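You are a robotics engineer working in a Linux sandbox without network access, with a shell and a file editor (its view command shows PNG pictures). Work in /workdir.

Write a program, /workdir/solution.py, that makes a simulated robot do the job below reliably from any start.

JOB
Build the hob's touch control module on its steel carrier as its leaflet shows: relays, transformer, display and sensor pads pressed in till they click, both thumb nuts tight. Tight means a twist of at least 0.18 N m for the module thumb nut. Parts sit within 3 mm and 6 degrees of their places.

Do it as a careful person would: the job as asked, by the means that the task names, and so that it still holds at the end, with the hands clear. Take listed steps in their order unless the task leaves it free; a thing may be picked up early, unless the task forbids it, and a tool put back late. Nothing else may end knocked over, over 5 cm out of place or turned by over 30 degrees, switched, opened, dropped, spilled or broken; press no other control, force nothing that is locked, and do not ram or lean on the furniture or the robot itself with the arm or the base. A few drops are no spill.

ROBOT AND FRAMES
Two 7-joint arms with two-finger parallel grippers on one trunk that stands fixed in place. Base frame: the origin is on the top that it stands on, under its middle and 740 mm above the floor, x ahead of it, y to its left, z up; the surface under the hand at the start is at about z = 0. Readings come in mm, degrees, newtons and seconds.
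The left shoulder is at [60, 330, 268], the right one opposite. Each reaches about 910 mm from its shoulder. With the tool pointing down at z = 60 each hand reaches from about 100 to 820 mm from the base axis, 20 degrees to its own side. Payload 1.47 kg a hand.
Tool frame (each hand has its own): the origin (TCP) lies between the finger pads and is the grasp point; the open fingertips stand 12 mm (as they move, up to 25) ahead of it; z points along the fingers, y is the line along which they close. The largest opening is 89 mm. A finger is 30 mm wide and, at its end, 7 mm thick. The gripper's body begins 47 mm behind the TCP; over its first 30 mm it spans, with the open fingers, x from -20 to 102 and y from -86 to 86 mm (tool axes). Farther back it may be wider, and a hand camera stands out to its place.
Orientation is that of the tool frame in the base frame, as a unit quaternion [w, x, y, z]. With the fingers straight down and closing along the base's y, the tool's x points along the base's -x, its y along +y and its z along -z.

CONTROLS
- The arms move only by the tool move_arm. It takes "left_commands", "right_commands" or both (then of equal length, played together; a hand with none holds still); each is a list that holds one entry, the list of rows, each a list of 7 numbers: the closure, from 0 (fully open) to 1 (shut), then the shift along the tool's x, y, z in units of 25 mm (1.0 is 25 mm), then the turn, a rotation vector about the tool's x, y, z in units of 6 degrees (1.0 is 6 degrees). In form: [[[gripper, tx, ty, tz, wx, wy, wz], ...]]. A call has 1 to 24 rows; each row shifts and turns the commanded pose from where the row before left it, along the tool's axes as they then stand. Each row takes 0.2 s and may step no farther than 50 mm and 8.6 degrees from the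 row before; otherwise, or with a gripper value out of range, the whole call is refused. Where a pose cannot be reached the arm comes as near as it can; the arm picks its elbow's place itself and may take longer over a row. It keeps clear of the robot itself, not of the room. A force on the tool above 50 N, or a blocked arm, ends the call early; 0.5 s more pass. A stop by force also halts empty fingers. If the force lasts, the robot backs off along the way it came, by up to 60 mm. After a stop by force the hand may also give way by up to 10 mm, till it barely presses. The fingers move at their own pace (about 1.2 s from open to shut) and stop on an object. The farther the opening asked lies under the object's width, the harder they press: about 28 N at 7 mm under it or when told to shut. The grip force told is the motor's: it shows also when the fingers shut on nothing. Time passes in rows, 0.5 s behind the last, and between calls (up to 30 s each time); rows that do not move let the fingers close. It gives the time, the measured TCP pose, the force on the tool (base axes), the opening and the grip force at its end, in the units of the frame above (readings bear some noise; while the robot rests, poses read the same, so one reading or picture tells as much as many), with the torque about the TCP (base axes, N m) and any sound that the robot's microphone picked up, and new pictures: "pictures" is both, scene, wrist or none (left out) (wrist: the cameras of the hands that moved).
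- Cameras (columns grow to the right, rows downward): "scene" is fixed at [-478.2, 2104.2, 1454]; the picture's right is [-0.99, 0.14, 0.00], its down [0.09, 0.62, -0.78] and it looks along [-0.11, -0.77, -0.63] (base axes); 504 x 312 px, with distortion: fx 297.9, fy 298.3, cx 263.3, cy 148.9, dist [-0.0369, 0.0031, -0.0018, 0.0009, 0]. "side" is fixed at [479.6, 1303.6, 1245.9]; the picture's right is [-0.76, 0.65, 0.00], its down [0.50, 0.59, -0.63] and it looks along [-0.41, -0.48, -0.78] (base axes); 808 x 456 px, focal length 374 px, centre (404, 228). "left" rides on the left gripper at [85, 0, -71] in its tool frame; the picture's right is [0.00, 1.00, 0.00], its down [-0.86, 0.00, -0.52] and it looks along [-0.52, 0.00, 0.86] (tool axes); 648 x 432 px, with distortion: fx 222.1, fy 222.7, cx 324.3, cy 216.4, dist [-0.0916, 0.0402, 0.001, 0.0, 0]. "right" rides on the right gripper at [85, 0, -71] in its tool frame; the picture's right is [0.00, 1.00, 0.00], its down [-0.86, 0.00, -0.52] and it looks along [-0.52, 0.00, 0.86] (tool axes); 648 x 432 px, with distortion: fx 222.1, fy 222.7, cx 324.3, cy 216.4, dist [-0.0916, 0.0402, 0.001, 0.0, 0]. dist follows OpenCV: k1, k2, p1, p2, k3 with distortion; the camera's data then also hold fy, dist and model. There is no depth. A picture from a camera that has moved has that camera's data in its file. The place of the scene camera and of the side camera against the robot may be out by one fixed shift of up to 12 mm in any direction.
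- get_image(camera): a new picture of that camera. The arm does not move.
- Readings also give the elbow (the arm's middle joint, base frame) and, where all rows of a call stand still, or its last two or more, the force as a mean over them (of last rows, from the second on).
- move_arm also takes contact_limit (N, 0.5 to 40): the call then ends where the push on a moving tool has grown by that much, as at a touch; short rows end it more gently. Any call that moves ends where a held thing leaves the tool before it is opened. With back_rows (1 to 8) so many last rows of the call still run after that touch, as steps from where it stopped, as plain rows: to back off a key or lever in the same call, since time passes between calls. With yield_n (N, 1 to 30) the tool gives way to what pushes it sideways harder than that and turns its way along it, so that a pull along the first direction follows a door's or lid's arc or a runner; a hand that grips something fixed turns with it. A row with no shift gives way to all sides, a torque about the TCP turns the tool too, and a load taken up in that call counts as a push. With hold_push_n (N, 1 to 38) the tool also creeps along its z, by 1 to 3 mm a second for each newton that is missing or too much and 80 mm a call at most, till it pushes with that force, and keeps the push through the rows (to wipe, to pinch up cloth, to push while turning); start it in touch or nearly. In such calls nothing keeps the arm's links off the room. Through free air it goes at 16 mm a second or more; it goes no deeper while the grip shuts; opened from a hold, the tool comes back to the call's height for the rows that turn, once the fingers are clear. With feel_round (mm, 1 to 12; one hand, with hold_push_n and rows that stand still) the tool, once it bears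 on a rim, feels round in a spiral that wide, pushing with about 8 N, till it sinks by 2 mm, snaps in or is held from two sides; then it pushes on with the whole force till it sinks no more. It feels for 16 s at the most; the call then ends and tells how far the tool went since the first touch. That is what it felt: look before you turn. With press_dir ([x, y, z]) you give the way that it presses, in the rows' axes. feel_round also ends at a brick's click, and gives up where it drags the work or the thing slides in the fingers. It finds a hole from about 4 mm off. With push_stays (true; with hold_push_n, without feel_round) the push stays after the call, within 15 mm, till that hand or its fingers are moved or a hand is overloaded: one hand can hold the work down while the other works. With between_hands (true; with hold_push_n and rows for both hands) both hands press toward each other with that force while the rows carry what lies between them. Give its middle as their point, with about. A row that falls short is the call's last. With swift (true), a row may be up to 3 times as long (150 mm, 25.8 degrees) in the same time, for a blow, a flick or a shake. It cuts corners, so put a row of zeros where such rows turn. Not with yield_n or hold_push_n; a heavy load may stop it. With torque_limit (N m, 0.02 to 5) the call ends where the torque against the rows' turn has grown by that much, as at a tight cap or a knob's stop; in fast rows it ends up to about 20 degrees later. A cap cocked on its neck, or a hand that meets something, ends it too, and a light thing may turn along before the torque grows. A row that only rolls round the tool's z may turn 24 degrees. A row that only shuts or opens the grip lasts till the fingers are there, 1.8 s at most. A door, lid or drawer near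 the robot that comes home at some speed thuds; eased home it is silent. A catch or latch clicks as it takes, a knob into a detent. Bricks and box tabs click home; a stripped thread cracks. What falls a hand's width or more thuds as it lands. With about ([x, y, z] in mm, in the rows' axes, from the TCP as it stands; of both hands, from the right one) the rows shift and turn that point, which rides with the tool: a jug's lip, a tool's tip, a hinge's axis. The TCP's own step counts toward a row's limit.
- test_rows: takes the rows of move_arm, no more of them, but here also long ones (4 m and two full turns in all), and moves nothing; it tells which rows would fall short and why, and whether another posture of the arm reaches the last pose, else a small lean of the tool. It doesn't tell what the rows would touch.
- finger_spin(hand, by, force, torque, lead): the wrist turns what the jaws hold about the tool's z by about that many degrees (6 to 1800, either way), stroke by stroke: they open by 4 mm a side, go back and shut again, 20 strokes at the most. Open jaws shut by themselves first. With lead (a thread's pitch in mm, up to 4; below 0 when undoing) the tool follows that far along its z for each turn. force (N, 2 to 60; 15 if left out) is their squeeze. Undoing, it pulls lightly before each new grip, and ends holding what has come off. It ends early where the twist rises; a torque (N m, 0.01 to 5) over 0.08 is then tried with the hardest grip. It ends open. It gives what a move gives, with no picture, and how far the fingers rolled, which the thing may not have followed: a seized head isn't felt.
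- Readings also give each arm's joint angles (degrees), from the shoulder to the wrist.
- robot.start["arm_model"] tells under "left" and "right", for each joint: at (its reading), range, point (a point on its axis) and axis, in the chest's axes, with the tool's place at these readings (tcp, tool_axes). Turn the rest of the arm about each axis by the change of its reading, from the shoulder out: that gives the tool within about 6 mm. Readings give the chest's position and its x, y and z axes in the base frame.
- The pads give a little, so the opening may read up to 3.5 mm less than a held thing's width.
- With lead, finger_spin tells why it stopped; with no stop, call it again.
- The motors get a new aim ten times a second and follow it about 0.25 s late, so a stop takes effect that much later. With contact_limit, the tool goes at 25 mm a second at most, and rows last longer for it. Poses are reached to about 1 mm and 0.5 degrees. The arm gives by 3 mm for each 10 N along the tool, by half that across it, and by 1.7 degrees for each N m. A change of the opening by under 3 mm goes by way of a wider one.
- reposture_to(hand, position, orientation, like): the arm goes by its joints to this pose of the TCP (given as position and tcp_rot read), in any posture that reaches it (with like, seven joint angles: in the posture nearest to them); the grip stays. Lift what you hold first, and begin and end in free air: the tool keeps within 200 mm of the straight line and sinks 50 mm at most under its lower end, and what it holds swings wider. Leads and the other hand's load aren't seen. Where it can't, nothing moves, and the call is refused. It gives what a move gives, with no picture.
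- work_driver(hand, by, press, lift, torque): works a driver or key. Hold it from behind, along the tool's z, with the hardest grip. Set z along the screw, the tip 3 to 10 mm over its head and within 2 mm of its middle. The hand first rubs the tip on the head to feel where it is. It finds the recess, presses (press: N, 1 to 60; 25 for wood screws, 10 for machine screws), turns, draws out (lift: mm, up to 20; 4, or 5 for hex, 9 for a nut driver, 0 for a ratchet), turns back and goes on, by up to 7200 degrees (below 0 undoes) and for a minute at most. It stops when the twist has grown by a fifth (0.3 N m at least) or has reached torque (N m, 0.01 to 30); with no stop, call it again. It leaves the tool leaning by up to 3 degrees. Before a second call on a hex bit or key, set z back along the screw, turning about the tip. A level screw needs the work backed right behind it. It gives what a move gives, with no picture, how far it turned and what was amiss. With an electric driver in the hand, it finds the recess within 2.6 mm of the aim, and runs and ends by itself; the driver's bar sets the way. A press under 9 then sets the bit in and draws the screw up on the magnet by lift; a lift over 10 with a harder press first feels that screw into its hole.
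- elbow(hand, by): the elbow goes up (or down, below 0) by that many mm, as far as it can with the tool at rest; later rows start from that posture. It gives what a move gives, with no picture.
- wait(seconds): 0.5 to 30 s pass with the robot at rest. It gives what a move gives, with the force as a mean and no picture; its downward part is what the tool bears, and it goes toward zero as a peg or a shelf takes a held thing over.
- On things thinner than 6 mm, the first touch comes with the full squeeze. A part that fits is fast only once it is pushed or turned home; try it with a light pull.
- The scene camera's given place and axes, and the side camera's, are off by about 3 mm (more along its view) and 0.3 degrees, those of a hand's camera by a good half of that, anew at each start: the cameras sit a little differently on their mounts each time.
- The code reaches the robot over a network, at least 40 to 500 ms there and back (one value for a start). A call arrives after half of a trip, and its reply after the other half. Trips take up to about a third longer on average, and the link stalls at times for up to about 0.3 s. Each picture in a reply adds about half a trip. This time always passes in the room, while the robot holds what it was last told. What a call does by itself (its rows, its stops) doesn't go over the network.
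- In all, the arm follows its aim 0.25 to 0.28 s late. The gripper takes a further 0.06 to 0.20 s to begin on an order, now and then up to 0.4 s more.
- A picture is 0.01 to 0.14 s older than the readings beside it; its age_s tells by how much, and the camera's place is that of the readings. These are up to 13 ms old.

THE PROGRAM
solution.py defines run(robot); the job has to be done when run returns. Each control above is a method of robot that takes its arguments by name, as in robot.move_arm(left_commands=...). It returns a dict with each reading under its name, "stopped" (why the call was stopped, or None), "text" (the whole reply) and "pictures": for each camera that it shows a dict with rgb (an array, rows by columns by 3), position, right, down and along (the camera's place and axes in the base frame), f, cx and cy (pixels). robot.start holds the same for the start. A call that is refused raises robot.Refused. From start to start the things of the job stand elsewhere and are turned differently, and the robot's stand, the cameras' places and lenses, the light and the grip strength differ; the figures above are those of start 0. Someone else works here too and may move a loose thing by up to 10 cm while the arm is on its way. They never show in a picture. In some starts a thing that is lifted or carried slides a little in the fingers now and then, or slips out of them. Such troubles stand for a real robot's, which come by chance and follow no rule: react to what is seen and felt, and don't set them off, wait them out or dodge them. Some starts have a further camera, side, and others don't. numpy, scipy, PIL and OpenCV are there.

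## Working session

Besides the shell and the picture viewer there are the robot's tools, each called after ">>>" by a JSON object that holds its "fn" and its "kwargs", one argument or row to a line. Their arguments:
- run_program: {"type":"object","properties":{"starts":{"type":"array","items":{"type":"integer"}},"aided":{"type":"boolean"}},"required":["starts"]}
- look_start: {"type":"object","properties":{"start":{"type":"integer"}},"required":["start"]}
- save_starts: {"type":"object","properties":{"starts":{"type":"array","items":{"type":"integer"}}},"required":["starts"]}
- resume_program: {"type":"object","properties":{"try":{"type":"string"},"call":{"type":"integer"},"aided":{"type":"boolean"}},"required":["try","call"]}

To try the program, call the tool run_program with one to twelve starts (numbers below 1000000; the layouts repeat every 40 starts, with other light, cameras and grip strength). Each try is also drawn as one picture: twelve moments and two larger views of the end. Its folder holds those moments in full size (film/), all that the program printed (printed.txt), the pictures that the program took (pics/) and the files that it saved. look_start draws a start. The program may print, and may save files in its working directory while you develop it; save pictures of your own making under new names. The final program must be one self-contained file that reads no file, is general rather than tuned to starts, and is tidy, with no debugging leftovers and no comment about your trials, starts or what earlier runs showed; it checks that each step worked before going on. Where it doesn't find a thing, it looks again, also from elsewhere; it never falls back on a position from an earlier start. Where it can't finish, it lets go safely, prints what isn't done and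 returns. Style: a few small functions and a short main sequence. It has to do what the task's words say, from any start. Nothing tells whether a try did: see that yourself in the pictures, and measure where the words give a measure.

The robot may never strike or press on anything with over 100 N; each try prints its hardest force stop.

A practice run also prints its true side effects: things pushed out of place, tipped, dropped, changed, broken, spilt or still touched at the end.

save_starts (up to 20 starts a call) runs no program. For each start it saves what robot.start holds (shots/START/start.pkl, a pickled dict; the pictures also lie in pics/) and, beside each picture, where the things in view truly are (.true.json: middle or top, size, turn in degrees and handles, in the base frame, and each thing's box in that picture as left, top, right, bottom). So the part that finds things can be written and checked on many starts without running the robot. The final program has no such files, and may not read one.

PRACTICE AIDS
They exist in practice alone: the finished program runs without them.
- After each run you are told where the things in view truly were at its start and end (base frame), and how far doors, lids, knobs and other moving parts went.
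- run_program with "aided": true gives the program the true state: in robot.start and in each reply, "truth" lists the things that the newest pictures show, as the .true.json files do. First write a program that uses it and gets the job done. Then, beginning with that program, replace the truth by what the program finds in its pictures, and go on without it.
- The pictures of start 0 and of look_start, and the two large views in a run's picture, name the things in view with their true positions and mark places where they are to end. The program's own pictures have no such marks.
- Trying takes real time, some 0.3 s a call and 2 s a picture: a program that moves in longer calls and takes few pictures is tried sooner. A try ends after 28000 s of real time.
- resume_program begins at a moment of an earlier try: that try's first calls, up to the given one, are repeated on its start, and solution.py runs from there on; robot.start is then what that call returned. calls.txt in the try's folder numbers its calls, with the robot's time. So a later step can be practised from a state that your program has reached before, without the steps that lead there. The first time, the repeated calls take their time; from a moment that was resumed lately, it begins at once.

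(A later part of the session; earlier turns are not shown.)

```bash
cd /workdir; cat src/e_kinds.py src/g_cell.py
```

```text
# ---------------------------------------------------------------- the things of the job

@dataclass(eq=False)
class Kind:
    """A kind of thing. Its frame lies in the middle of its underside.

    solids, lines: its convex pieces, and flat outlines that show on them
    colour:        the test that its pixels pass
    twins:         the turns that leave its shape as it is
    mark:          (face, reader) for what tells the twins apart; the reader gives 1 or more where it is plain
    widths:        its width between the fingers, for each yaw of the tool at which it can be held
    waist:         the heights between which the fingers may hold it
    turns:         the yaws with which it fits its seat
    holds:         how far aside and how deep the middle of its waist may lie between the fingers when it is fitted
    """
    name: str
    solids: list
    lines: tuple = ()
    colour: callable = is_not_blue
    twins: tuple = ((0, 0, 0),)
    mark: tuple = ()
    widths: dict = None
    waist: tuple = ()
    turns: tuple = (0,)
    holds: tuple = ((0, 4),)

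    @property
    def is_round(self):
        return len(self.turns) > 2

    @cached_property
    def corners(self):
        return np.vstack(self.solids)

    @cached_property
    def middle(self):
        return (self.corners.min(0) + self.corners.max(0)) / 2

    @cached_property
    def outlines(self):
        return [*self.solids, *self.lines]


@dataclass(eq=False)
class Thing:
    kind: Kind
    pose: np.ndarray

    @property
    def solids(self):
        return self.kind.solids

    @property
    def middle(self):
        return apply(self.pose, self.kind.middle)

    def turned(self, vector):
        middle = self.kind.middle
        return Thing(self.kind, self.pose @ pose(middle, spin(vector)) @ pose(-middle))


def faces(solid):
    return [solid[solid[:, axis] == bound[axis]] for axis in range(3) for bound in (solid.min(0), solid.max(0))]


def rings(widths, heights, xs=(0,)):
    return [drum(width, 0, (x, 0, height)) for width in widths for height in heights for x in xs]


def read_label(tones):
    """The relay's rating is printed in white, above its middle."""
    above, on, below = (tones([(x, -10.7, z) for x in range(-5, 6)])[:, 0].mean() for z in (17.5, 14, 10))
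    return ((above + below) / 2 - on) / .15


def read_hole(tones):
    """The pad has a hole in its underside."""
    return (tones(drum(9, 0))[:, 2].min() - tones(drum(1.2, 0))[:, 2].mean()) / .15


def read_digits(tones):
    return -tones([(x, y, 14) for x in range(-15, 16, 2) for y in (-3, 0, 3)])[:, 1].mean() / .1


def read_coil(tones):
    return (tones([(0, -9, 20.4), (0, 9, 20.4)])[:, 1].mean() - tones([(-10, 0, 24), (10, 0, 24)])[:, 1].mean()) / .3


def read_terminal(tones):
    return -tones([(x, -40, 24) for x in range(-100, -39, 3)])[:, 0].mean() / .3


def read_pegs(tones):
    return (.7 - tones([(-90, 80, 20), (-30, 80, 20)])[:, 0].max()) / .2


HALF_TURN, BOX_TURNS = ((0, 0, 0), (0, 0, 180)), ((0, 0, 0), (0, 0, 180), (180, 0, 0), (0, 180, 0))
STUDS, RELAY_PLACES, PAD_PLACES = (-104, 104), (-75, -45, -15, 15), (-70, -35, 70)
ALL_ROUND, EDGE_HOLDS = range(0, 360, 30), tuple(product((0, -40, 40), (8.5, 4, 1)))

RELAY = Kind("relay", [box((15.4, 21.4, 20))], faces(box((15.4, 21.4, 20))), is_blue, BOX_TURNS, ((0, -1, 0), read_label),
             {0: 22, 180: 22, 90: 16, 270: 16}, (0, 20), (0, 180))
TRANSFORMER = Kind("transformer", [box((31.5, 27.5, 6)), box((31.5, 10.3, 18), (0, 0, 6)), box((18, 25.2, 12), (0, 0, 8.4))],
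                   [box((31.5, 10.3, 0), (0, 0, 24))], mark=(UP, read_coil),
                   widths={0: 26, 180: 26, 90: 32, 270: 32}, waist=(8, 20), turns=(0, 180))
SPACER = Kind("spacer", [drum(15, 30)], rings((6.6, 15), (0, 30)), is_grey, BOX_TURNS[::2], (),
              dict.fromkeys(ALL_ROUND, 15), (0, 30), ALL_ROUND)
NUT = Kind("thumb nut", [drum(26.3, 9, (0, 0, 5)), drum(12.5, 5)], rings([6.4], (0, 14)) + rings([26.3], (5, 14)), is_yellow,
           widths=dict.fromkeys(ALL_ROUND, 26), waist=(5, 14), turns=range(0, 360, 15))
DISPLAY = Kind("display", [box((40, 18, 14))], [box((37, 15, 0), (0, 0, 14)), *faces(box((40, 18, 14)))[:4]], is_grey,
               BOX_TURNS[::2], (UP, read_digits), {0: 18, 180: 18, 90: 40, 270: 40}, (4, 14), (0, 180))
PAD = Kind("sensor pad", [drum(15.6, 15)], rings([15.6], (0, 15)), is_grey, BOX_TURNS[::2], ((0, 0, -1), read_hole),
           dict.fromkeys(ALL_ROUND, 16), (0, 15), ALL_ROUND)

CARRIER = Kind("carrier", [box((249.5, 67.3, 3), (0, 0, 12)), box((269, 89.5, 12)), box((69.5, 12, 12), (-70, -38, 12)),
                           *(drum(5.8, 59, (x, 0, 15)) for x in STUDS)], (), is_black, HALF_TURN, (UP, read_terminal))
POWER_BOARD = Kind("power board", [box((240, 56, 3)), box((36.6, 32.6, 4), (60, 0, 3)),
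                                   *(box((20.6, 26.6, 4), (x, 0, 3)) for x in RELAY_PLACES)],
                   rings([15], [3], STUDS), is_brown, HALF_TURN, (), {0: 56, 180: 56}, (0, 3), (0,), EDGE_HOLDS)
TOUCH_BOARD = Kind("touch board", [box((240, 56, 3)), box((44.6, 22.6, 4), (18, 0, 3)),
                                   *(drum(3, 7, (x, 0, 3)) for x in PAD_PLACES)],
                   rings([15], [3], STUDS) + rings([21], [3], PAD_PLACES), is_green, HALF_TURN, (), {0: 56, 180: 56}, (0, 3), (0,), EDGE_HOLDS)
MAT = Kind("mat", [box((238, 218, 1), (0, 0, 8)), box((250, 230, 8)), *(drum(5, 12, (x, 80, 9)) for x in (-90, -30))],
           (), is_mat, HALF_TURN, (UP, read_pegs))
RACK = Kind("rack", [box((290, 245, 12)), *(box((16, 200, 12), (x, 0, 12)) for x in (-60, 60))])
COLUMN = Kind("column", [drum(128, 14), drum(92, 200)])
FOOT = Kind("foot of the trunk", [drum(102, 60), drum(84, 95)])
OVERHANG = Kind("plate on the trunk", [box((135, 56, 22), (8, 0, 86))])
MAT_TOP, RACK_TOP = 9, 24
BOARDS, CLICKING = (POWER_BOARD, TOUCH_BOARD), (RELAY, TRANSFORMER, DISPLAY, PAD)


# ---------------------------------------------------------------- looking around

def viewpoint(point, yaw, lean, height, slant):
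    """The tool's pose at that height from which the camera sees the point at that angle from the vertical."""
    turn = pointing_down(yaw, lean)
    eye = turn @ CAMERA[:3, 3]
    back = (height + eye[2] - point[2]) * np.tan(np.radians(slant))
    return pose((*(point - spin((0, 0, yaw)) @ (back, 0, 0) - eye)[:2], height), turn)


def angle_between(a, b):
    return np.degrees(np.arccos(np.clip(a @ b / norm(a) / norm(b), -1, 1)))


class Cell:
    """The robot and what it knows of its table."""

    def __init__(self, robot):
        self.robot, self.reply = robot, robot.start
        self.arms = [Arm(self, name) for name in ("left", "right")]
        self.room = measure_room([arm.view() for arm in self.arms])
        self.fixtures = [Thing(OVERHANG, pose()), Thing(FOOT, pose()), *(Thing(COLUMN, pose(arm.chain.base)) for arm in self.arms)]
        self.origin, self.fitted, self.plates, self.parts = pose(), [(CARRIER, pose())], {}, []
        self.leans, self.untouched = cycle((20, 30, 12)), None

    @property
    def module(self):
        return [Thing(kind, self.origin @ seat) for kind, seat in self.fitted]

    @property
    def deck(self):
        """The kind and the seat of the module's uppermost plate."""
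        return [(kind, seat) for kind, seat in self.fitted if kind in (CARRIER, *BOARDS)][-1]

    @property
    def furniture(self):
        """The big things that loose parts are not expected on."""
        return [*self.fixtures, *self.module, *(plate for plate in self.plates.values() if plate.kind is not MAT)]

    def relief(self, margin, without=None):
        things = *self.fixtures, *self.module, *self.plates.values(), *self.parts
        return Relief([thing for thing in things if thing is not without and thing.kind is not OVERHANG], margin)

    def neighbours(self, part):
        return [other for other in self.parts if other is not part and norm(other.middle - part.middle) < 80]

    def forget(self, thing):
        self.parts = [part for part in self.parts if part is not thing]
        self.plates.pop(thing.kind, None)

    def align(self, views, held=(), **options):
        """Corrects the module's place from its uppermost plate. Tells whether that was where it was expected."""
        kind, seat = self.deck
        upper = [thing for thing in self.module if thing.pose[2, 3] > seat[2, 3] + 1]
        frame, share = fit(views, self.origin @ seat, kind.outlines, (3, 3, 0, 0, 0, 1.5), WIDE_SEARCH,
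                           blockers=[*upper, *held, *self.plates.values()], **options)
        if share > .35:
            self.origin = frame @ inv(seat)
        return share > .35

    def viewpoints(self, point, yaws, styles, arms=None):
        """Feasible ways to look at a point, as (cost, arm, tool). A style is lean, height and slant."""
        relief, hand, options = self.relief(14), hand_points(WIDEST, 15), []
        for (rank, style), yaw in product(enumerate(styles), yaws):
            tool = viewpoint(point, yaw, *style)
            rise = max(0, 20 - relief.clearance(apply(tool, hand)))
            tool = viewpoint(point, yaw, style[0], style[1] + rise, style[2])
            eye = apply(tool, CAMERA[:3, 3])
            if (rise < 70 and self.room.clearance(apply(tool, hand)).min() > 15
                    and all(hidden(eye, thing.pose, thing.solids[-1:], drum(30, 0, point), 0).mean() < .3 for thing in self.fixtures)):
                options += [(arm.cost(tool) + rank + rise / 40, arm, tool) for arm in arms or self.arms]
        return [option for option in options if option[0] < np.inf]

    def look_from(self, options, count, views=(), point=None):
        """Adds views from the cheapest of the options; with a point, from all round it."""
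        def drawback(option):
            cost, arm, tool = option
            way = None if point is None else (apply(tool, CAMERA[:3, 3]) - point)[:2]
            crowding = 0 if point is None else sum(
                max(angle - 130, 115 - angle) / 22 for angle in (angle_between(way, (view.eye - point)[:2]) for view in views))
            return cost + crowding + 1.5 * arm.parked

        views, options, count = list(views), list(options), count + len(views)
        while options and len(views) < count:
            _, arm, tool = options.pop(np.argmin([drawback(option) for option in options]))
            if arm.gap < WIDEST - 5:
                arm.jaws(WIDEST)
            if arm.travel(above(tool, WIDEST), tool):
                if arm.move(tool):
                    views.append(arm.look())
                arm.lift()
        return views

    def look_round(self, point, styles=((-10, 140, 35), (10, 160, 20)), arms=None, views=()):
        return self.look_from(self.viewpoints(point, ALL_ROUND, styles, arms), 3, views, point)

    def overlook(self):
        """Views of the whole table from above, each time from elsewhere."""
        views, style = [], (next(self.leans), 215, 10)
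        for row, y in enumerate(np.linspace(430, self.room.wall + 170, int((260 - self.room.wall) / 220) + 2)):
            for x in (self.room.front - 140, 160 if abs(y) < 190 else 230)[::(-1) ** row]:
                options = self.viewpoints(np.array((x, y, 0)), range(0, 360, 45), [style], [self.arms[int(y < -20)]])
                views = self.look_from(options, 1, views)
        return views

    def survey(self):
        """Finds everything on the table."""
        low, high, (deck, seat) = (-50, self.room.wall), (self.room.front, 700), self.deck
        views = self.overlook()

        def plate(kind, *levels):
            for level in levels:
                if found := find_plate(views, kind, level, low, high):
                    return found
            raise Trouble(f"the {kind.name} is not to be seen")

        self.origin = plate(deck, seat[2, 3]).pose @ inv(seat)
        for arm in self.arms[::-1]:
            if not arm.mount.any() and not self.align(self.look_round(self.module[0].middle, arms=[arm]), calibrate=True):
                arm.mount[:] = 0
                raise Trouble("the carrier is not where it was seen")
        self.plates |= {board: plate(board, RACK_TOP, 0, 50) for board in BOARDS if board not in dict(self.fitted)}
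        if mat := find_plate(views, MAT, 0, low, high):
            self.plates[MAT] = mat
        if RACK not in self.plates:
            first, second = (self.plates[board].pose for board in BOARDS)
            self.plates[RACK] = Thing(RACK, flat(*(first + second)[:2, 3] / 2, 0, yaw_of(first)))
        self.parts = [guesses[0][1] for guesses in find_parts(views, self.room, low, (high[0], 480), self.furniture, .75)]
        if self.untouched is None:
            self.untouched = [part.middle for part in self.parts]

    def examine(self, point):
        """Looks closely at what is there and at its neighbours. Gives the part nearest to the point, if any."""
        point, views = np.r_[point[:2], 12], []
        for _ in range(2):
            views = self.look_round(point, [(-10, 62, 35), (0, 110, 20), (-20, 80, 55), (-10, 150, 42)], views=views)
            if not views:
                return None
            found = find_parts(views, self.room, point - 70, point + 70, self.furniture, .8)
            found.sort(key=lambda guesses: norm(guesses[0][1].middle - point))
            near = [guesses[0][1] for guesses in found if norm(guesses[0][1].middle - point) < 55]
            self.parts = near + [part for part in self.parts if norm(part.middle - point) > 45
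                                 and all(norm(part.middle - other.middle) > 15 for other in near)]
            if not near or norm(near[0].middle - point) > 25 or not near[0].kind.widths:
                return None
            self.parts[0], share, lead = sharpen(views, found[0], near[1:])
            if share > .55 and lead > .08:
                break
        self.parts[0] = self.which_way_up(self.parts[0], views)
        return self.parts[0]

    def which_way_up(self, part, views):
        """The twin of the part that bears its mark. Takes further views of faces that may hold it."""
        twins = [part.turned(twin) for twin in part.kind.twins]
        for twin in twins * bool(part.kind.mark):
            face = twin.pose[:3, :3] @ twin.kind.mark[0]
            if max(marked(views, other) or 0 for other in twins) < 1 and abs(face[2]) < .6 and all(
                    facing(twin, view.eye) < .7 for view in views):
                yaws = np.degrees(np.arctan2(-face[1], -face[0])) + np.array([0, -20, 20])
                views += self.look_from(self.viewpoints(twin.middle, yaws, [(-20, 55, 55), (-10, 62, 42)]), 1)
        return max(twins, key=lambda twin: belief(views, twin) + .08 * twin.pose[2, 2])

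    def find_part(self, kind):
        """A loose part of that kind, seen from close by; by choice one that has been moved already, else an upright one.

        Where none was made out, it looks at other things too.
        """
        for doubt in (0, 0, 1, 2):
            places = [(int(part.kind is not kind) + int(part.kind.colour not in (kind.colour, is_not_blue)),
                       any(norm(part.middle - place) < 15 for place in self.untouched),
                       tilt_of(part.pose) % 180 > 5, part.middle) for part in self.parts]
            for unlikeness, *_, place in sorted(places, key=lambda place: place[:3]):
                part = self.examine(place) if unlikeness <= doubt else None
                if part and part.kind is kind:
                    return part
                if not part and not unlikeness and not doubt:
                    break
            self.survey()
        raise Lost(f"no {kind.name} is to be found")

    def find_board(self, kind):
        """A board, seen from close by. One that has been dropped need not lie level."""
        board = self.plates[kind]
        views = self.look_round(board.middle)
        fits = [fit(views, board.pose, kind.outlines, (3, 3, 0, 0, 0, 1.5), WIDE_SEARCH)]
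        if views and fits[0][1] < .6:
            planes = np.vstack([tangents(view, opened(view.where(kind.colour), 3), view.clear, board.middle, 170) for view in views])
            fits += [fit(views, guess.turned(twin).pose, kind.outlines, 3, WIDE_SEARCH)
                     for _, guess, _ in between_planes(kind, planes) if tilt_of(guess.pose) < 60 for twin in kind.twins]
        board.pose, share = max(fits, key=lambda result: result[1])
        if share < .35:
            raise Trouble(f"the {kind.name} is not where it was seen")
        return board
```

```bash
cd /workdir; cat src/a_geometry.py src/b_hand.py; cat dev/plan.py; cat /tmp/boards.py /tmp/nuts.py
```

```text
"""Builds the hob's touch control module on its steel carrier, in the order of the leaflet.

Lengths are in mm and angles in degrees. A pose is a 4 x 4 matrix, in the base frame unless said otherwise.
"""
from collections import Counter
from contextlib import suppress
from dataclasses import dataclass
from functools import cached_property, lru_cache
from itertools import cycle, islice, product

import cv2
import numpy as np
from numpy.linalg import inv, norm
from scipy.optimize import least_squares
from scipy.spatial.transform import Rotation


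class Trouble(Exception):
    """A step did not work out."""


class Lost(Exception):
    """There is no use in trying a step again."""


# ---------------------------------------------------------------- geometry

UP = (0, 0, 1)


def pose(at=(0, 0, 0), turn=np.eye(3)):
    result = np.eye(4)
    result[:3, :3], result[:3, 3] = turn, at
    return result


def spin(vector):
    return Rotation.from_rotvec(vector, degrees=True).as_matrix()


def spin_vector(turn):
    return Rotation.from_matrix(turn).as_rotvec(degrees=True)


def flat(x, y, z, yaw=0):
    return pose((x, y, z), spin((0, 0, yaw)))


def raised(frame, by):
    return flat(0, 0, by) @ frame


def apply(frame, points):
    return np.asarray(points, float) @ frame[:3, :3].T + frame[:3, 3]


def yaw_of(frame):
    return np.degrees(np.arctan2(frame[1, 0], frame[0, 0]))


def tilt_of(frame):
    return np.degrees(np.arccos(np.clip(frame[2, 2], -1, 1)))


def pointing_down(yaw, lean=0):
    """Tool axes. At yaw 0 the camera is on the robot's side; a lean above 0 raises the camera's side."""
    return spin((0, 0, yaw)) @ spin((0, lean + 180, 0))


def box(size, at=(0, 0, 0)):
    """Corners of a box that stands on the given point."""
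    return np.array([[x, y, z] for x in (-.5, .5) for y in (-.5, .5) for z in (0, 1)]) * size + at


def drum(width, height, at=(0, 0, 0)):
    """Corners of an upright cylinder that stands on the given point."""
    angles = np.radians(np.arange(0, 360, 15))
    levels = (0, height) if height else (0,)
    return np.array([[np.cos(a) * width / 2, np.sin(a) * width / 2, z] for a in angles for z in levels]) + at


def skin(solid, step):
    """Points all over the box that bounds a solid."""
    low, high = solid.min(0), solid.max(0)
    grid = np.stack(np.meshgrid(*[np.linspace(a, b, int((b - a) / step) + 2) for a, b in zip(low, high)]), -1)
    grid = grid.reshape(-1, 3)
    return grid[((grid == low) | (grid == high)).any(1)]


# ---------------------------------------------------------------- the hand and the table

WIDEST, LEAST_WRIST_BEND = 89, 18
CAMERA = pose((85, 0, -71), spin((0, -31.13, 0)) @ spin((0, 0, 90)))


def fingertip(gap):
    """How far the fingertips stand ahead of the TCP."""
    return np.sqrt(55 ** 2 - ((gap - 16) / 2) ** 2) - 29.7


def finger_solids(gap):
    end = fingertip(gap)
    pieces = ((31, 7, 18, 18), (32, 13, 30, 47), (36, 40, 37, 75))
    return [box((40, 120 + gap * .6, 35), (0, 0, -82))] + [
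        box((wide, thick, long), (0, side * (gap + thick) / 2, end - back))
        for wide, thick, long, back in pieces for side in (-1, 1)]


@lru_cache
def hand_points(gap, step):
    body = [box((40, 30, 40), (88, 0, -104)), box((76, 104, 95), (0, 0, -155)), box((24, 36, 38), (-44, 0, -121)),
            box((80, 80, 130), (0, 0, -285))]
    return np.vstack([skin(solid, step) for solid in finger_solids(gap)] + [skin(solid, 2 * step) for solid in body])


class Relief:
    """The height of whatever stands on the table, on a grid."""
    CORNER, CELL, SHAPE = np.array([-200, -900]), 1.5, (640, 1200)

    def __init__(self, things, margin):
        self.heights = np.zeros(self.SHAPE, np.float32)
        solids = [apply(thing.pose, solid) for thing in things for solid in thing.solids]
        for solid in sorted(solids, key=lambda corners: corners[:, 2].max()):
            rim = cv2.convexHull(np.round(self.cells(solid)).astype(np.int32))
            cv2.fillConvexPoly(self.heights, rim[..., ::-1].copy(), float(solid[:, 2].max()))
        size = 2 * round(margin / self.CELL) + 1
        self.heights = cv2.dilate(self.heights, cv2.getStructuringElement(cv2.MORPH_ELLIPSE, (size, size)))

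    def cells(self, points):
        return (points[..., :2] - self.CORNER) / self.CELL

    def under(self, points):
        cells = np.clip(np.round(self.cells(points)).astype(int), 0, np.array(self.SHAPE) - 1)
        return self.heights[cells[..., 0], cells[..., 1]]

    def clearance(self, points):
        return (points[..., 2] - self.under(points)).min(-1)


@dataclass
class Room:
    """The wall on the right and the foot of the leaflet, which leans back; also the trunk's pole and the plate that juts from it."""
    wall: float
    front: float

    def clearance(self, points):
        x, y, z = np.moveaxis(points, -1, 0)
        leaflet = (self.front + 0.51 * np.minimum(z, 380) - x) * 0.89
        plate = norm(np.maximum([x - 75, np.abs(y) - 28, np.abs(z - 97) - 11], 0), axis=0)
        foot = norm(np.maximum([np.hypot(x, y) - 50, z - 90], 0), axis=0)
        return np.min([y - self.wall, leaflet, plate, foot, np.hypot(x + 45, y) - 28], 0)


class Chain:
    """An arm's kinematics, for many postures at once."""

    def __init__(self, start, name):
        model, chest = start["arm_model"][name], np.array(start["chest position"])
        self.rest, self.limits = np.array(model["at"]), np.array(model["range"])
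        self.limits[5, 0] = LEAST_WRIST_BEND
        self.axes = np.array(model["axis"]) / norm(model["axis"], axis=1, keepdims=True)
        self.points = np.array(model["point"]) + chest
        self.tool = pose(np.array(model["tcp"]) + chest, np.array(model["tool_axes"]).T)
        self.base = self.points[0] * (1, 1, 0)

    def forward(self, postures):
        """The tool's place and axes, and a point on each joint's axis with that axis."""
        cross = np.cross(np.eye(3), self.axes[:, None])
        angles = np.radians(postures - self.rest)[..., None, None]
        turns = np.eye(3) + np.sin(angles) * cross + (1 - np.cos(angles)) * (cross @ cross)
        turn, shift, points, axes = np.tile(np.eye(3), (len(postures), 1, 1)), 0, [], []
        for joint in range(7):
            points.append(turn @ self.points[joint] + shift)
            axes.append(turn @ self.axes[joint])
            turn = turn @ turns[:, joint]
            shift = points[-1] - turn @ self.points[joint]
        return turn @ self.tool[:3, 3] + shift, turn @ self.tool[:3, :3], np.stack(points, 1), np.stack(axes, 1)

    def guesses(self, tool):
        wrist = apply(tool, (0, 0, -247)) - self.base
        bearing = np.degrees(np.arctan2(wrist[1], wrist[0])) * np.sign(self.axes[0, 2])
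        return np.array([[bearing - swivel, shoulder, swivel, 130, roll, 70, 0]
                         for swivel in range(-90, 91, 30) for shoulder in (-30, 25) for roll in (-70, 0, 70)], float)

    def inverse(self, tool, postures):
        """Those postures that reach the pose, each found from one of the given ones, and which these were."""
        for _ in range(20):
            place, turn, points, axes = self.forward(postures)
            twist = np.radians(spin_vector(tool[:3, :3] @ turn.transpose(0, 2, 1)))
            error = np.hstack([(tool[:3, 3] - place) / 300, twist])
            if np.abs(error).max() < 2e-3:
                break
            effect = np.concatenate([np.cross(axes, place[:, None] - points) / 300, axes], 2)
            weights = np.linalg.solve(effect.transpose(0, 2, 1) @ effect + 1e-3 * np.eye(6), error[..., None])
            step = np.degrees(effect @ weights)[..., 0]
            postures = postures + step / np.maximum(1, np.abs(step).max(1, keepdims=True) / 40)
        return postures, np.abs(error).max(1) < 4e-3

    def slack(self, postures):
        return np.minimum(postures - self.limits[:, 0], self.limits[:, 1] - postures).min(1)

    def balls(self, postures, gap):
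        """Middles and radii of balls that cover the arm, three to a rod, from the column out to the knuckles."""
        place, turn, points, axes = self.forward(postures)
        shoulder, top, elbow, wrist, flange = (points[:, joint] for joint in (1, 2, 3, 5, 6))
        x, y, z = turn.transpose(2, 0, 1)
        up, plate, across = (top - shoulder) * .43, axes[:, 1] * 85, y * (20 + gap / 4)
        forearm = wrist - axes[:, 4] * 190 * np.sign(((wrist - elbow) * axes[:, 4]).sum(1, keepdims=True))
        rods = ((shoulder * (1, 1, .15), shoulder * (1, 1, .75), 48), (shoulder - plate * .65, shoulder + plate, 52),
                (shoulder + plate, shoulder + plate + up, 46), (shoulder + up, top, 52),
                (elbow + axes[:, 3] * 20, elbow - axes[:, 3] * 65, 50), (elbow - axes[:, 3] * 65, forearm - axes[:, 3] * 65, 50),
                (forearm, wrist - axes[:, 5] * 45, 52), (wrist + axes[:, 5] * 20, flange - z * 97, 44),
                (flange - z * 50, place - z * 105, 50), (place - z * 85 + x * 88, place - z * 105 + x * 40, 22),
                (place - z * 70 + across, place - z * 70 - across, 42))
        middles = [a + share * (b - a) for a, b, _ in rods for share in (0, .5, 1)]
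        return np.stack(middles, 1), np.repeat([radius for *_, radius in rods], 3)


"""offline check of the planners on the true layouts"""
import sys; sys.path.insert(0,'/workdir/dev')
from x import *
from alltruth import truth
class R:
    Refused=Exception
def kind_of(t):
    return next((k for k in (RELAY,TRANSFORMER,SPACER,NUT,DISPLAY,PAD,CARRIER,POWER_BOARD,TOUCH_BOARD,MAT) if k.name in t['name']),None)
def make(s):
    r=R(); r.start=pickle.load(open(f'/workdir/shots/{s}/start.pkl','rb')); c=Cell(r)
    for t in truth(s):
        k=kind_of(t)
        if k is None: continue
        x,y,z=t['centre']
        if k is CARRIER: c.origin=flat(x,y,0,t['yaw'])
        elif k in BOARDS: c.plates[k]=Thing(k,flat(x,y,24,t['yaw']))
        elif k is MAT: c.plates[k]=Thing(k,flat(x,y,0,t['yaw']))
        else:
            turn=spin((0,0,t['yaw']))@spin((0,t['tilt'],0) if k is not DISPLAY else (t['tilt'],0,0)); low=((k.corners-k.middle)@turn.T)[:,2].min()
            lvl=9 if t['foot_top_z'][0]>5 else 0
            c.parts.append(Thing(k,pose((x,y,lvl-low),turn)@pose(-k.middle)))
    return c
got=[]
def take(cell,arm,part,grip,width): got.append((arm,grip,width)); arm.held=Thing(part.kind,inv(grip)); return True
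def set_down(cell,arm,tool):
    th=Thing(arm.held.kind,tool@arm.held.pose); got.append(tool); arm.held=None; return th
import x; x.take=take; x.set_down=set_down; Arm.approach=lambda s,t:True
for s in map(int,sys.argv[1:]):
    c=make(s); seats={k:[] for k,_,_ in STEPS}
    for i,(k,xx,z) in enumerate(STEPS):
        t0=time.time()
        P=[c.plates[k]] if k in c.plates else sorted([p for p in c.parts if p.kind is k],key=lambda p:tilt_of(p.pose))
        if P:
            p=P[0]; got.clear(); a=tilt_of(p.pose)<4 and take_for_seat(c,p,flat(xx,0,z),k.holds[0])
            if not a:
                m=k not in BOARDS and stand_in_the_open(c,p)
                if m:
                    arm,g,w=got[0]; T=p.pose@g; held=apply(inv(g),(0,0,np.mean(k.waist)))
                    print(s,k.name,p.middle.round(),'tilt',round(tilt_of(p.pose)),arm.name,'lean',round(180-tilt_of(T)),'off/depth',held[0].round(),(fingertip(w)-held[2]).round(1),'-> lean',round(180-tilt_of(got[1])),m.middle.round(),'tilt',round(tilt_of(m.pose)),f'{time.time()-t0:.1f}s')
                else: print(s,k.name,p.middle.round(),round(tilt_of(p.pose)),'seat',(c.origin@flat(xx,0,z))[:2,3].round(),'NO WAY',f'{time.time()-t0:.1f}s')
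            for arm in c.arms: arm.held=None
            c.forget(p)
        c.fitted.append((k,flat(xx,0,z)))
import sys; sys.argv=sys.argv[:1]; sys.path.insert(0,'/workdir/dev')
from plan import *
f=lambda k:'#' if k==np.inf else str(min(9,int(k)))
for s in (7,9,11,29,37,31,1):
    c=make(s); first,second=(c.plates[b].pose for b in BOARDS); c.plates[RACK]=Thing(RACK,flat(*(first+second)[:2,3]/2,0,yaw_of(first)))
    for a in c.arms: c.reply[a.name+'_finger_gap']=67
    b=c.plates[POWER_BOARD]; seat=c.origin@flat(0,0,24); cl,cs=Clearance(c,b),Clearance(c,None)
    print(s,'board',desc(b.pose)[[0,1,4]],'seat',desc(seat)[[0,1,4]])
    for yaw in (0,180):
        G=[grip_pose(POWER_BOARD,yaw,0,o,4) for o in range(-100,101,20)]
        print('  yaw %3d'%yaw,'clear',''.join(f(cl.cost(b.pose@g,56)) for g in G),''.join(f(cs.cost(seat@g,56)) for g in G),
              *[f"| {a.name} "+''.join(f(a.cost(backed(b.pose@g,80),b.pose@g)) for g in G)+' '+''.join(f(a.cost(raised(seat@g,60),seat@g)) for g in G) for a in c.arms])
import sys; sys.argv=sys.argv[:1]; sys.path.insert(0,'/workdir/dev')
from plan import *
for s in (1,4,7,9,11,25,27,28,29,31,32,37):
    c=make(s); c.parts=[]; c.fitted+=[(k,flat(x_,0,z)) for k,x_,z in STEPS[:9]]; c.plates={}
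    for a in c.arms: c.reply[a.name+'_finger_gap']=24
    out=[]
    for x_ in STUDS:
        seat=flat(x_,0,60); t0=time.time()
        r=[seat_poses(c,a,NUT,seat,grip_pose(NUT,0,0,0,4),26) for a in c.arms]
        out.append(f"{(c.origin@seat)[:2,3].round()} "+' '.join(f"{len(o)}:{o[0][0]:.1f}@{angle_between(o[0][1][0][:3,0],o[0][1][-1][:3,0]):.0f}" if o else '-' for o in r)+f" {time.time()-t0:.0f}s")
    print(s,*out,sep=' | ',flush=True)
```

```bash
cd /workdir/dev; time python /tmp/boards.py; cat hooks.py; ls ../runs | tail -15
```

```text
7 board [208. 433.   0.] seat [175. 130.   0.]
  yaw   0 clear 0###000###0 #####000000 | left 45######### #####444555 | right ##########5 32222223455
  yaw 180 clear 0###000###0 000000##### | left #########64 554334##### | right 5########## 55433323234
9 board [287. 441.   0.] seat [155. 200.   0.]
  yaw   0 clear 0###000###0 #####000222 | left 33344344444 4########## | right ##########3 1122224####
  yaw 180 clear 0###000###0 222000##### | left 33333333333 ##########4 | right 3########## ####4211111
11 board [229. 430.   0.] seat [ 97. 152.   0.]
  yaw   0 clear 0###000###0 #####000000 | left 4346####### ########### | right ########### #6432222221
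  yaw 180 clear 0###000###0 000000##### | left #######7433 ########### | right ########### 2222223456#
29 board [306. 492.   0.] seat [153. 201.   0.]
  yaw   0 clear 0###000###0 #####000000 | left 22223333344 ##########5 | right ########### ####5311111
  yaw 180 clear 0###000###0 000000##### | left 43333332222 5########## | right ########### 1122235####
37 board [226. 480.   0.] seat [194. 145.   0.]
  yaw   0 clear 0###000###0 #####000000 | left 333346##### #####544333 | right ########### #4322222232
  yaw 180 clear 0###000###0 000000##### | left #####733333 333334##### | right ########### 33333222224
31 board [330. 458.   0.] seat [138. 105.   0.]
  yaw   0 clear 0###000###0 #####00#### | left 33333333334 ####856#### | right ########### #422235####
  yaw 180 clear 0###000###0 ####00##### | left 33333332222 ####64##### | right ########### ####5332233
1 board [298. 441.   0.] seat [245. 217.   0.]
  yaw   0 clear 0###000###0 #####000000 | left 33334444444 ######43333 | right ##########3 31111111111
  yaw 180 clear 0###000###0 000000##### | left 44433333332 33344###### | right 4########## 22211111124
# ================= DEV HOOKS (not part of the final program)
import pickle, time, os, traceback, json, functools
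np.set_printoptions(precision=1, suppress=True, linewidth=200)
_log = open('log.txt', 'w', buffering=1); _S = dict(n=0, t=0, truth={}, cell=None, depth=0, views=[], t0=time.time())
def LOG(*a): print(f"{_S['n']:4d} {_S['t']:6.1f}", ' ' * _S['depth'], *a, file=_log)
def desc(T): return np.r_[T[:3, 3], tilt_of(T), yaw_of(T)].round(1)
def _near(kind, p):
    T = [t for t in _S['truth'].get('things', []) if kind is None or kind.name.split()[-1] in t['name']]
    if not T: return 'no truth'
    t = min(T, key=lambda t: norm(np.subtract(t['centre'], p)))
    return f"TRUE {t['name']} {t['centre']} tilt {t['tilt']} yaw {t['yaw']} off {norm(np.subtract(t['centre'], p)[:2]):.1f}"
def _fmt(x):
    if isinstance(x, Thing): return f"{x.kind.name} {x.middle.round(1)} tilt {tilt_of(x.pose):.0f} yaw {yaw_of(x.pose):.1f} | {_near(None if x.kind.name == 'something' else x.kind, x.middle)}"
    if isinstance(x, Kind): return x.name
    if isinstance(x, Arm): return x.name
    if isinstance(x, (Cell, View)): return ''
    if isinstance(x, np.ndarray): return str(desc(x) if x.shape == (4, 4) else x.round(1))
    if isinstance(x, (tuple, list)): return '(' + ', '.join(_fmt(y) for y in x[:4]) + ')' if x and not isinstance(x[0], View) else f'{len(x)} views'
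    return f'{x:.2f}' if isinstance(x, float) else str(x)
class _Proxy:
    def __init__(s, r): s.r = r; s.start = r.start; s.Refused = r.Refused
    def __getattr__(s, name):
        def call(**k):
            try: r = getattr(s.r, name)(**k)
            except s.r.Refused as e:
                a = next((a for a in _S['cell'].arms if a.name == k.get('hand')), None)
                LOG('refused', name, str(e)[:60], *((a.name, 'from', a.joints.round(), 'to', np.round(k['like']), np.round(k['position']), np.ravel(a.clearance(np.array([k['like']]), a.other.joints)).round()) if 'like' in k else ())); raise
            if _S['t'] > _CFG.get('tmax', 4500): raise SystemExit('dev time cap')
            _S['n'] += 1; _S['t'] = r.get('t', _S['t'])
            if r.get('pictures') and 'truth' in r: _S['truth']['things'] = r['truth']
            h = k.get('hand') or ('left' if 'left_commands' in k else 'right')
            if name == 'test_rows':
                if 'every row is in reach' not in r['text']: LOG('test_rows', r['text'][:200])
                return r
            extra = [l[:130] for l in r['text'].split('\n') if not l.startswith(('t:', 'left_', 'right_', 'chest', 'left joints', 'right joints', 'head'))]
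            opts = {a: b for a, b in k.items() if a in ('contact_limit', 'hold_push_n', 'feel_round', 'by', 'yield_n')}
            if name == 'finger_spin' and not r['stopped']: _S['spins'] = _S.get('spins', 0) + 1; extra = extra * (_S['spins'] % 8 == 0)
            if extra or 'hold_push_n' in k: LOG('.', name, h, opts, r[h + '_position'], 'F', r[h + '_wrist_force'], 'T', r[h + '_torque'], 'gap', r[h + '_finger_gap'], extra)
            return r
        return call
def _wrap(owner, name, enter=False, show=True):
    f = getattr(owner, name) if owner else globals()[name]
    @functools.wraps(f)
    def g(*a, **k):
        if enter: LOG('>', name, *map(_fmt, a))
        _S['depth'] += 1; c0 = time.process_time()
        try: r = f(*a, **k)
        except (Trouble, Lost) as e: _S['depth'] -= 1; LOG('!', name, e); raise
        _S['depth'] -= 1
        if show: LOG('<', name, _fmt(r), f'cpu {time.process_time() - c0:.1f}')
        return r
    setattr(owner, name, g) if owner else globals().__setitem__(name, g)
for _n in ('install', 'take', 'set_down', 'stand_in_the_open', 'push_home', 'tighten'): _wrap(None, _n, True)
for _n in ('sharpen', 'line_up', 'take_for_seat', 'find_plate'): _wrap(None, _n)
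for _n in ('examine',): _wrap(Cell, _n, True)
_wrap(Cell, 'find_board')
_fit = fit
def fit(views, frame, solids, *a, **k):
    r = _fit(views, frame, solids, *a, **k); who = traceback.extract_stack(limit=2)[0].name
    _S['shares'] = _S.get('shares', [])[-5:] + [round(float(r[1]), 2)]
    if who not in ('sharpen', 'find_plate', '<listcomp>', 'check_hold'):
        LOG('fit', who, 'views', [v.id for v in views], desc(r[0]), 'moved', (r[0] - frame)[:3, 3].round(2).tolist(), f'{yaw_of(r[0] @ inv(frame)):.1f} share {r[1]:.2f}')
    return r
_check_hold = check_hold
def check_hold(arm, view):
    LOG('held', _fmt(Thing(arm.held.kind, view.tool @ arm.held.pose)), 'gap', arm.gap); p = arm.held.pose
    try: _check_hold(arm, view)
    finally: LOG('slid', (arm.held.pose - p)[:3, 3].round(1), 'shares', _S['shares'][-3:])
_let_go = let_go
def let_go(arm):
    r = _let_go(arm); arm.look(); LOG('let_go', _fmt(r)); return r
_view = Arm.view
def _v(self):
    v = _view(self); v.id = _S['n']; _S['cell'] = self.cell
    pickle.dump(dict(id=v.id, hand=self.name, tool=v.tool, gap=v.gap, mount=self.mount.copy(), matrix=v.matrix, distortion=v.distortion, truth=self.cell.reply.get('truth'),
                     held=self.held and (self.held.kind.name, self.held.pose), origin=getattr(self.cell, 'origin', None), fitted=len(getattr(self.cell, 'fitted', ()))), _vf); _vf.flush()
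    return v
_vf = open('views.pk', 'wb'); Arm.view = _v
_survey = Cell.survey
def _sv(self):
    LOG('> survey'); _S['depth'] += 1
    try: _survey(self)
    finally: _S['depth'] -= 1
    LOG('< survey', self.room, desc(self.origin), [a.mount.round(2).tolist() for a in self.arms], [(p.kind.name, *p.middle.round().astype(int).tolist()) for p in self.parts])
Cell.survey = _sv
_way = Cell.which_way_up
def _w(self, part, views):
    r = _way(self, part, views); LOG('marks', [None if (m := marked(views, part.turned(t))) is None else round(float(m), 2) for t in part.kind.twins], 'views', [v.id for v in views]); return r
Cell.which_way_up = _w
KINDS = {k.name: k for k in list(globals().values()) if isinstance(k, Kind)}
_care = install_with_care
def install_with_care(cell, kind, seat):
    _care(cell, kind, seat); step = len(cell.fitted) - 1
    LOG('=== DONE', step, kind.name, f"real {time.time() - _S['t0']:.0f} cpu {time.process_time():.0f}")
    pickle.dump(dict(n=_S['n'], room=(cell.room.wall, cell.room.front), origin=cell.origin, fitted=[(k.name, s) for k, s in cell.fitted], start=_S['start'],
                     plates=[(p.kind.name, p.pose) for p in cell.plates.values()], parts=[(p.kind.name, p.pose) for p in cell.parts if p.kind.name in KINDS],
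                     arms=[(a.mount, a.offsets, a.grip) for a in cell.arms]), open(f'state{step}.pk', 'wb'))
    if step == _CFG.get('stop'): raise Lost('dev stop')
_CFG = json.load(open('/workdir/dev/cfg.json')); _run = run; _init = Cell.__init__
def _resume(self, robot):
    d = pickle.load(open(_CFG['state'], 'rb')); robot.start.update(d['start']); _S['n'] = d['n']
    self.robot, self.reply = robot, robot.start; self.arms = [Arm(self, n) for n in ('left', 'right')]; self.room = Room(*d['room'])
    self.fixtures = [Thing(OVERHANG, pose()), Thing(FOOT, pose()), *(Thing(COLUMN, pose(arm.chain.base)) for arm in self.arms)]; self.leans = cycle((20, 30, 12)); _S['cell'] = self; self.untouched = [p[:3, 3] + (0, 0, 8) for _, p in d['parts']]
    self.origin, self.fitted = d['origin'], [(KINDS[k], s) for k, s in d['fitted']]
    self.plates = {KINDS[k]: Thing(KINDS[k], p) for k, p in d['plates']}; self.parts = [Thing(KINDS[k], p) for k, p in d['parts']]
    for a, (m, o, g) in zip(self.arms, d['arms']): a.mount[:] = m; a.offsets = o; a.grip = g
    global install_with_care
    todo, skip = install_with_care, [len(self.fitted) - 1]
    def install_with_care(*a):
        skip[0] -= 1
        if skip[0] < 0: todo(*a)
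def run(robot):
    robot = _Proxy(robot)
    if _CFG.get('state'): Cell.__init__ = _resume; _S['start'] = pickle.load(open(_CFG['state'], 'rb'))['start']
    else: _S['start'] = {k: robot.start[k] for k in ('arm_model', 'chest position')}
    try: _run(robot)
    except Exception: traceback.print_exc(file=_log); raise
    finally: LOG('END', f"real {time.time() - _S['t0']:.0f} cpu {time.process_time():.0f}")
037_start4
038_start4
039_start1
039_start10
039_start11
039_start14
039_start25
039_start29
039_start3
039_start31
039_start32
039_start37
039_start7
039_start9
040_start37
real	0m30.675s
user	0m29.473s
sys	0m0.479s
```

```bash
cd /workdir; cat dev/lg.sh dev/around.sh
```

```text
#!/bin/bash
# lg.sh run from to [width]: compact log between calls
awk -v a=$2 -v b=$3 '$1>=a && $1<=b' /workdir/runs/$1/log.txt | grep -v "head pan" | awk '{ if ($3=="refused") {r++; next} if (r) {print "   (" r " refused)"; r=0} print }' | sed -E 's/ +/ /g' | cut -c1-${4:-210}
#!/bin/bash
# around.sh run pattern before [nth]: log of the calls before the nth match
n=$(grep -E "$2" /workdir/runs/$1/log.txt | sed -n "${4:-1}p" | awk '{print $1}')
/workdir/dev/lg.sh $1 $((n-$3)) $n 400 | grep -v "marks\|< sharpen\|< take\|> examine\|let_go\|< install\|DONE\|> push_home" | sed -E 's/ \| TRUE [a-z ]+\[[^]]*\] tilt [0-9]+ yaw [-0-9.]+//; s/ cpu.*//; s/^([0-9]+) [0-9.]+/\1/; s/hand would fall short//; s/; the commanded pose.*//' | cut -c1-${5:-170}
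```

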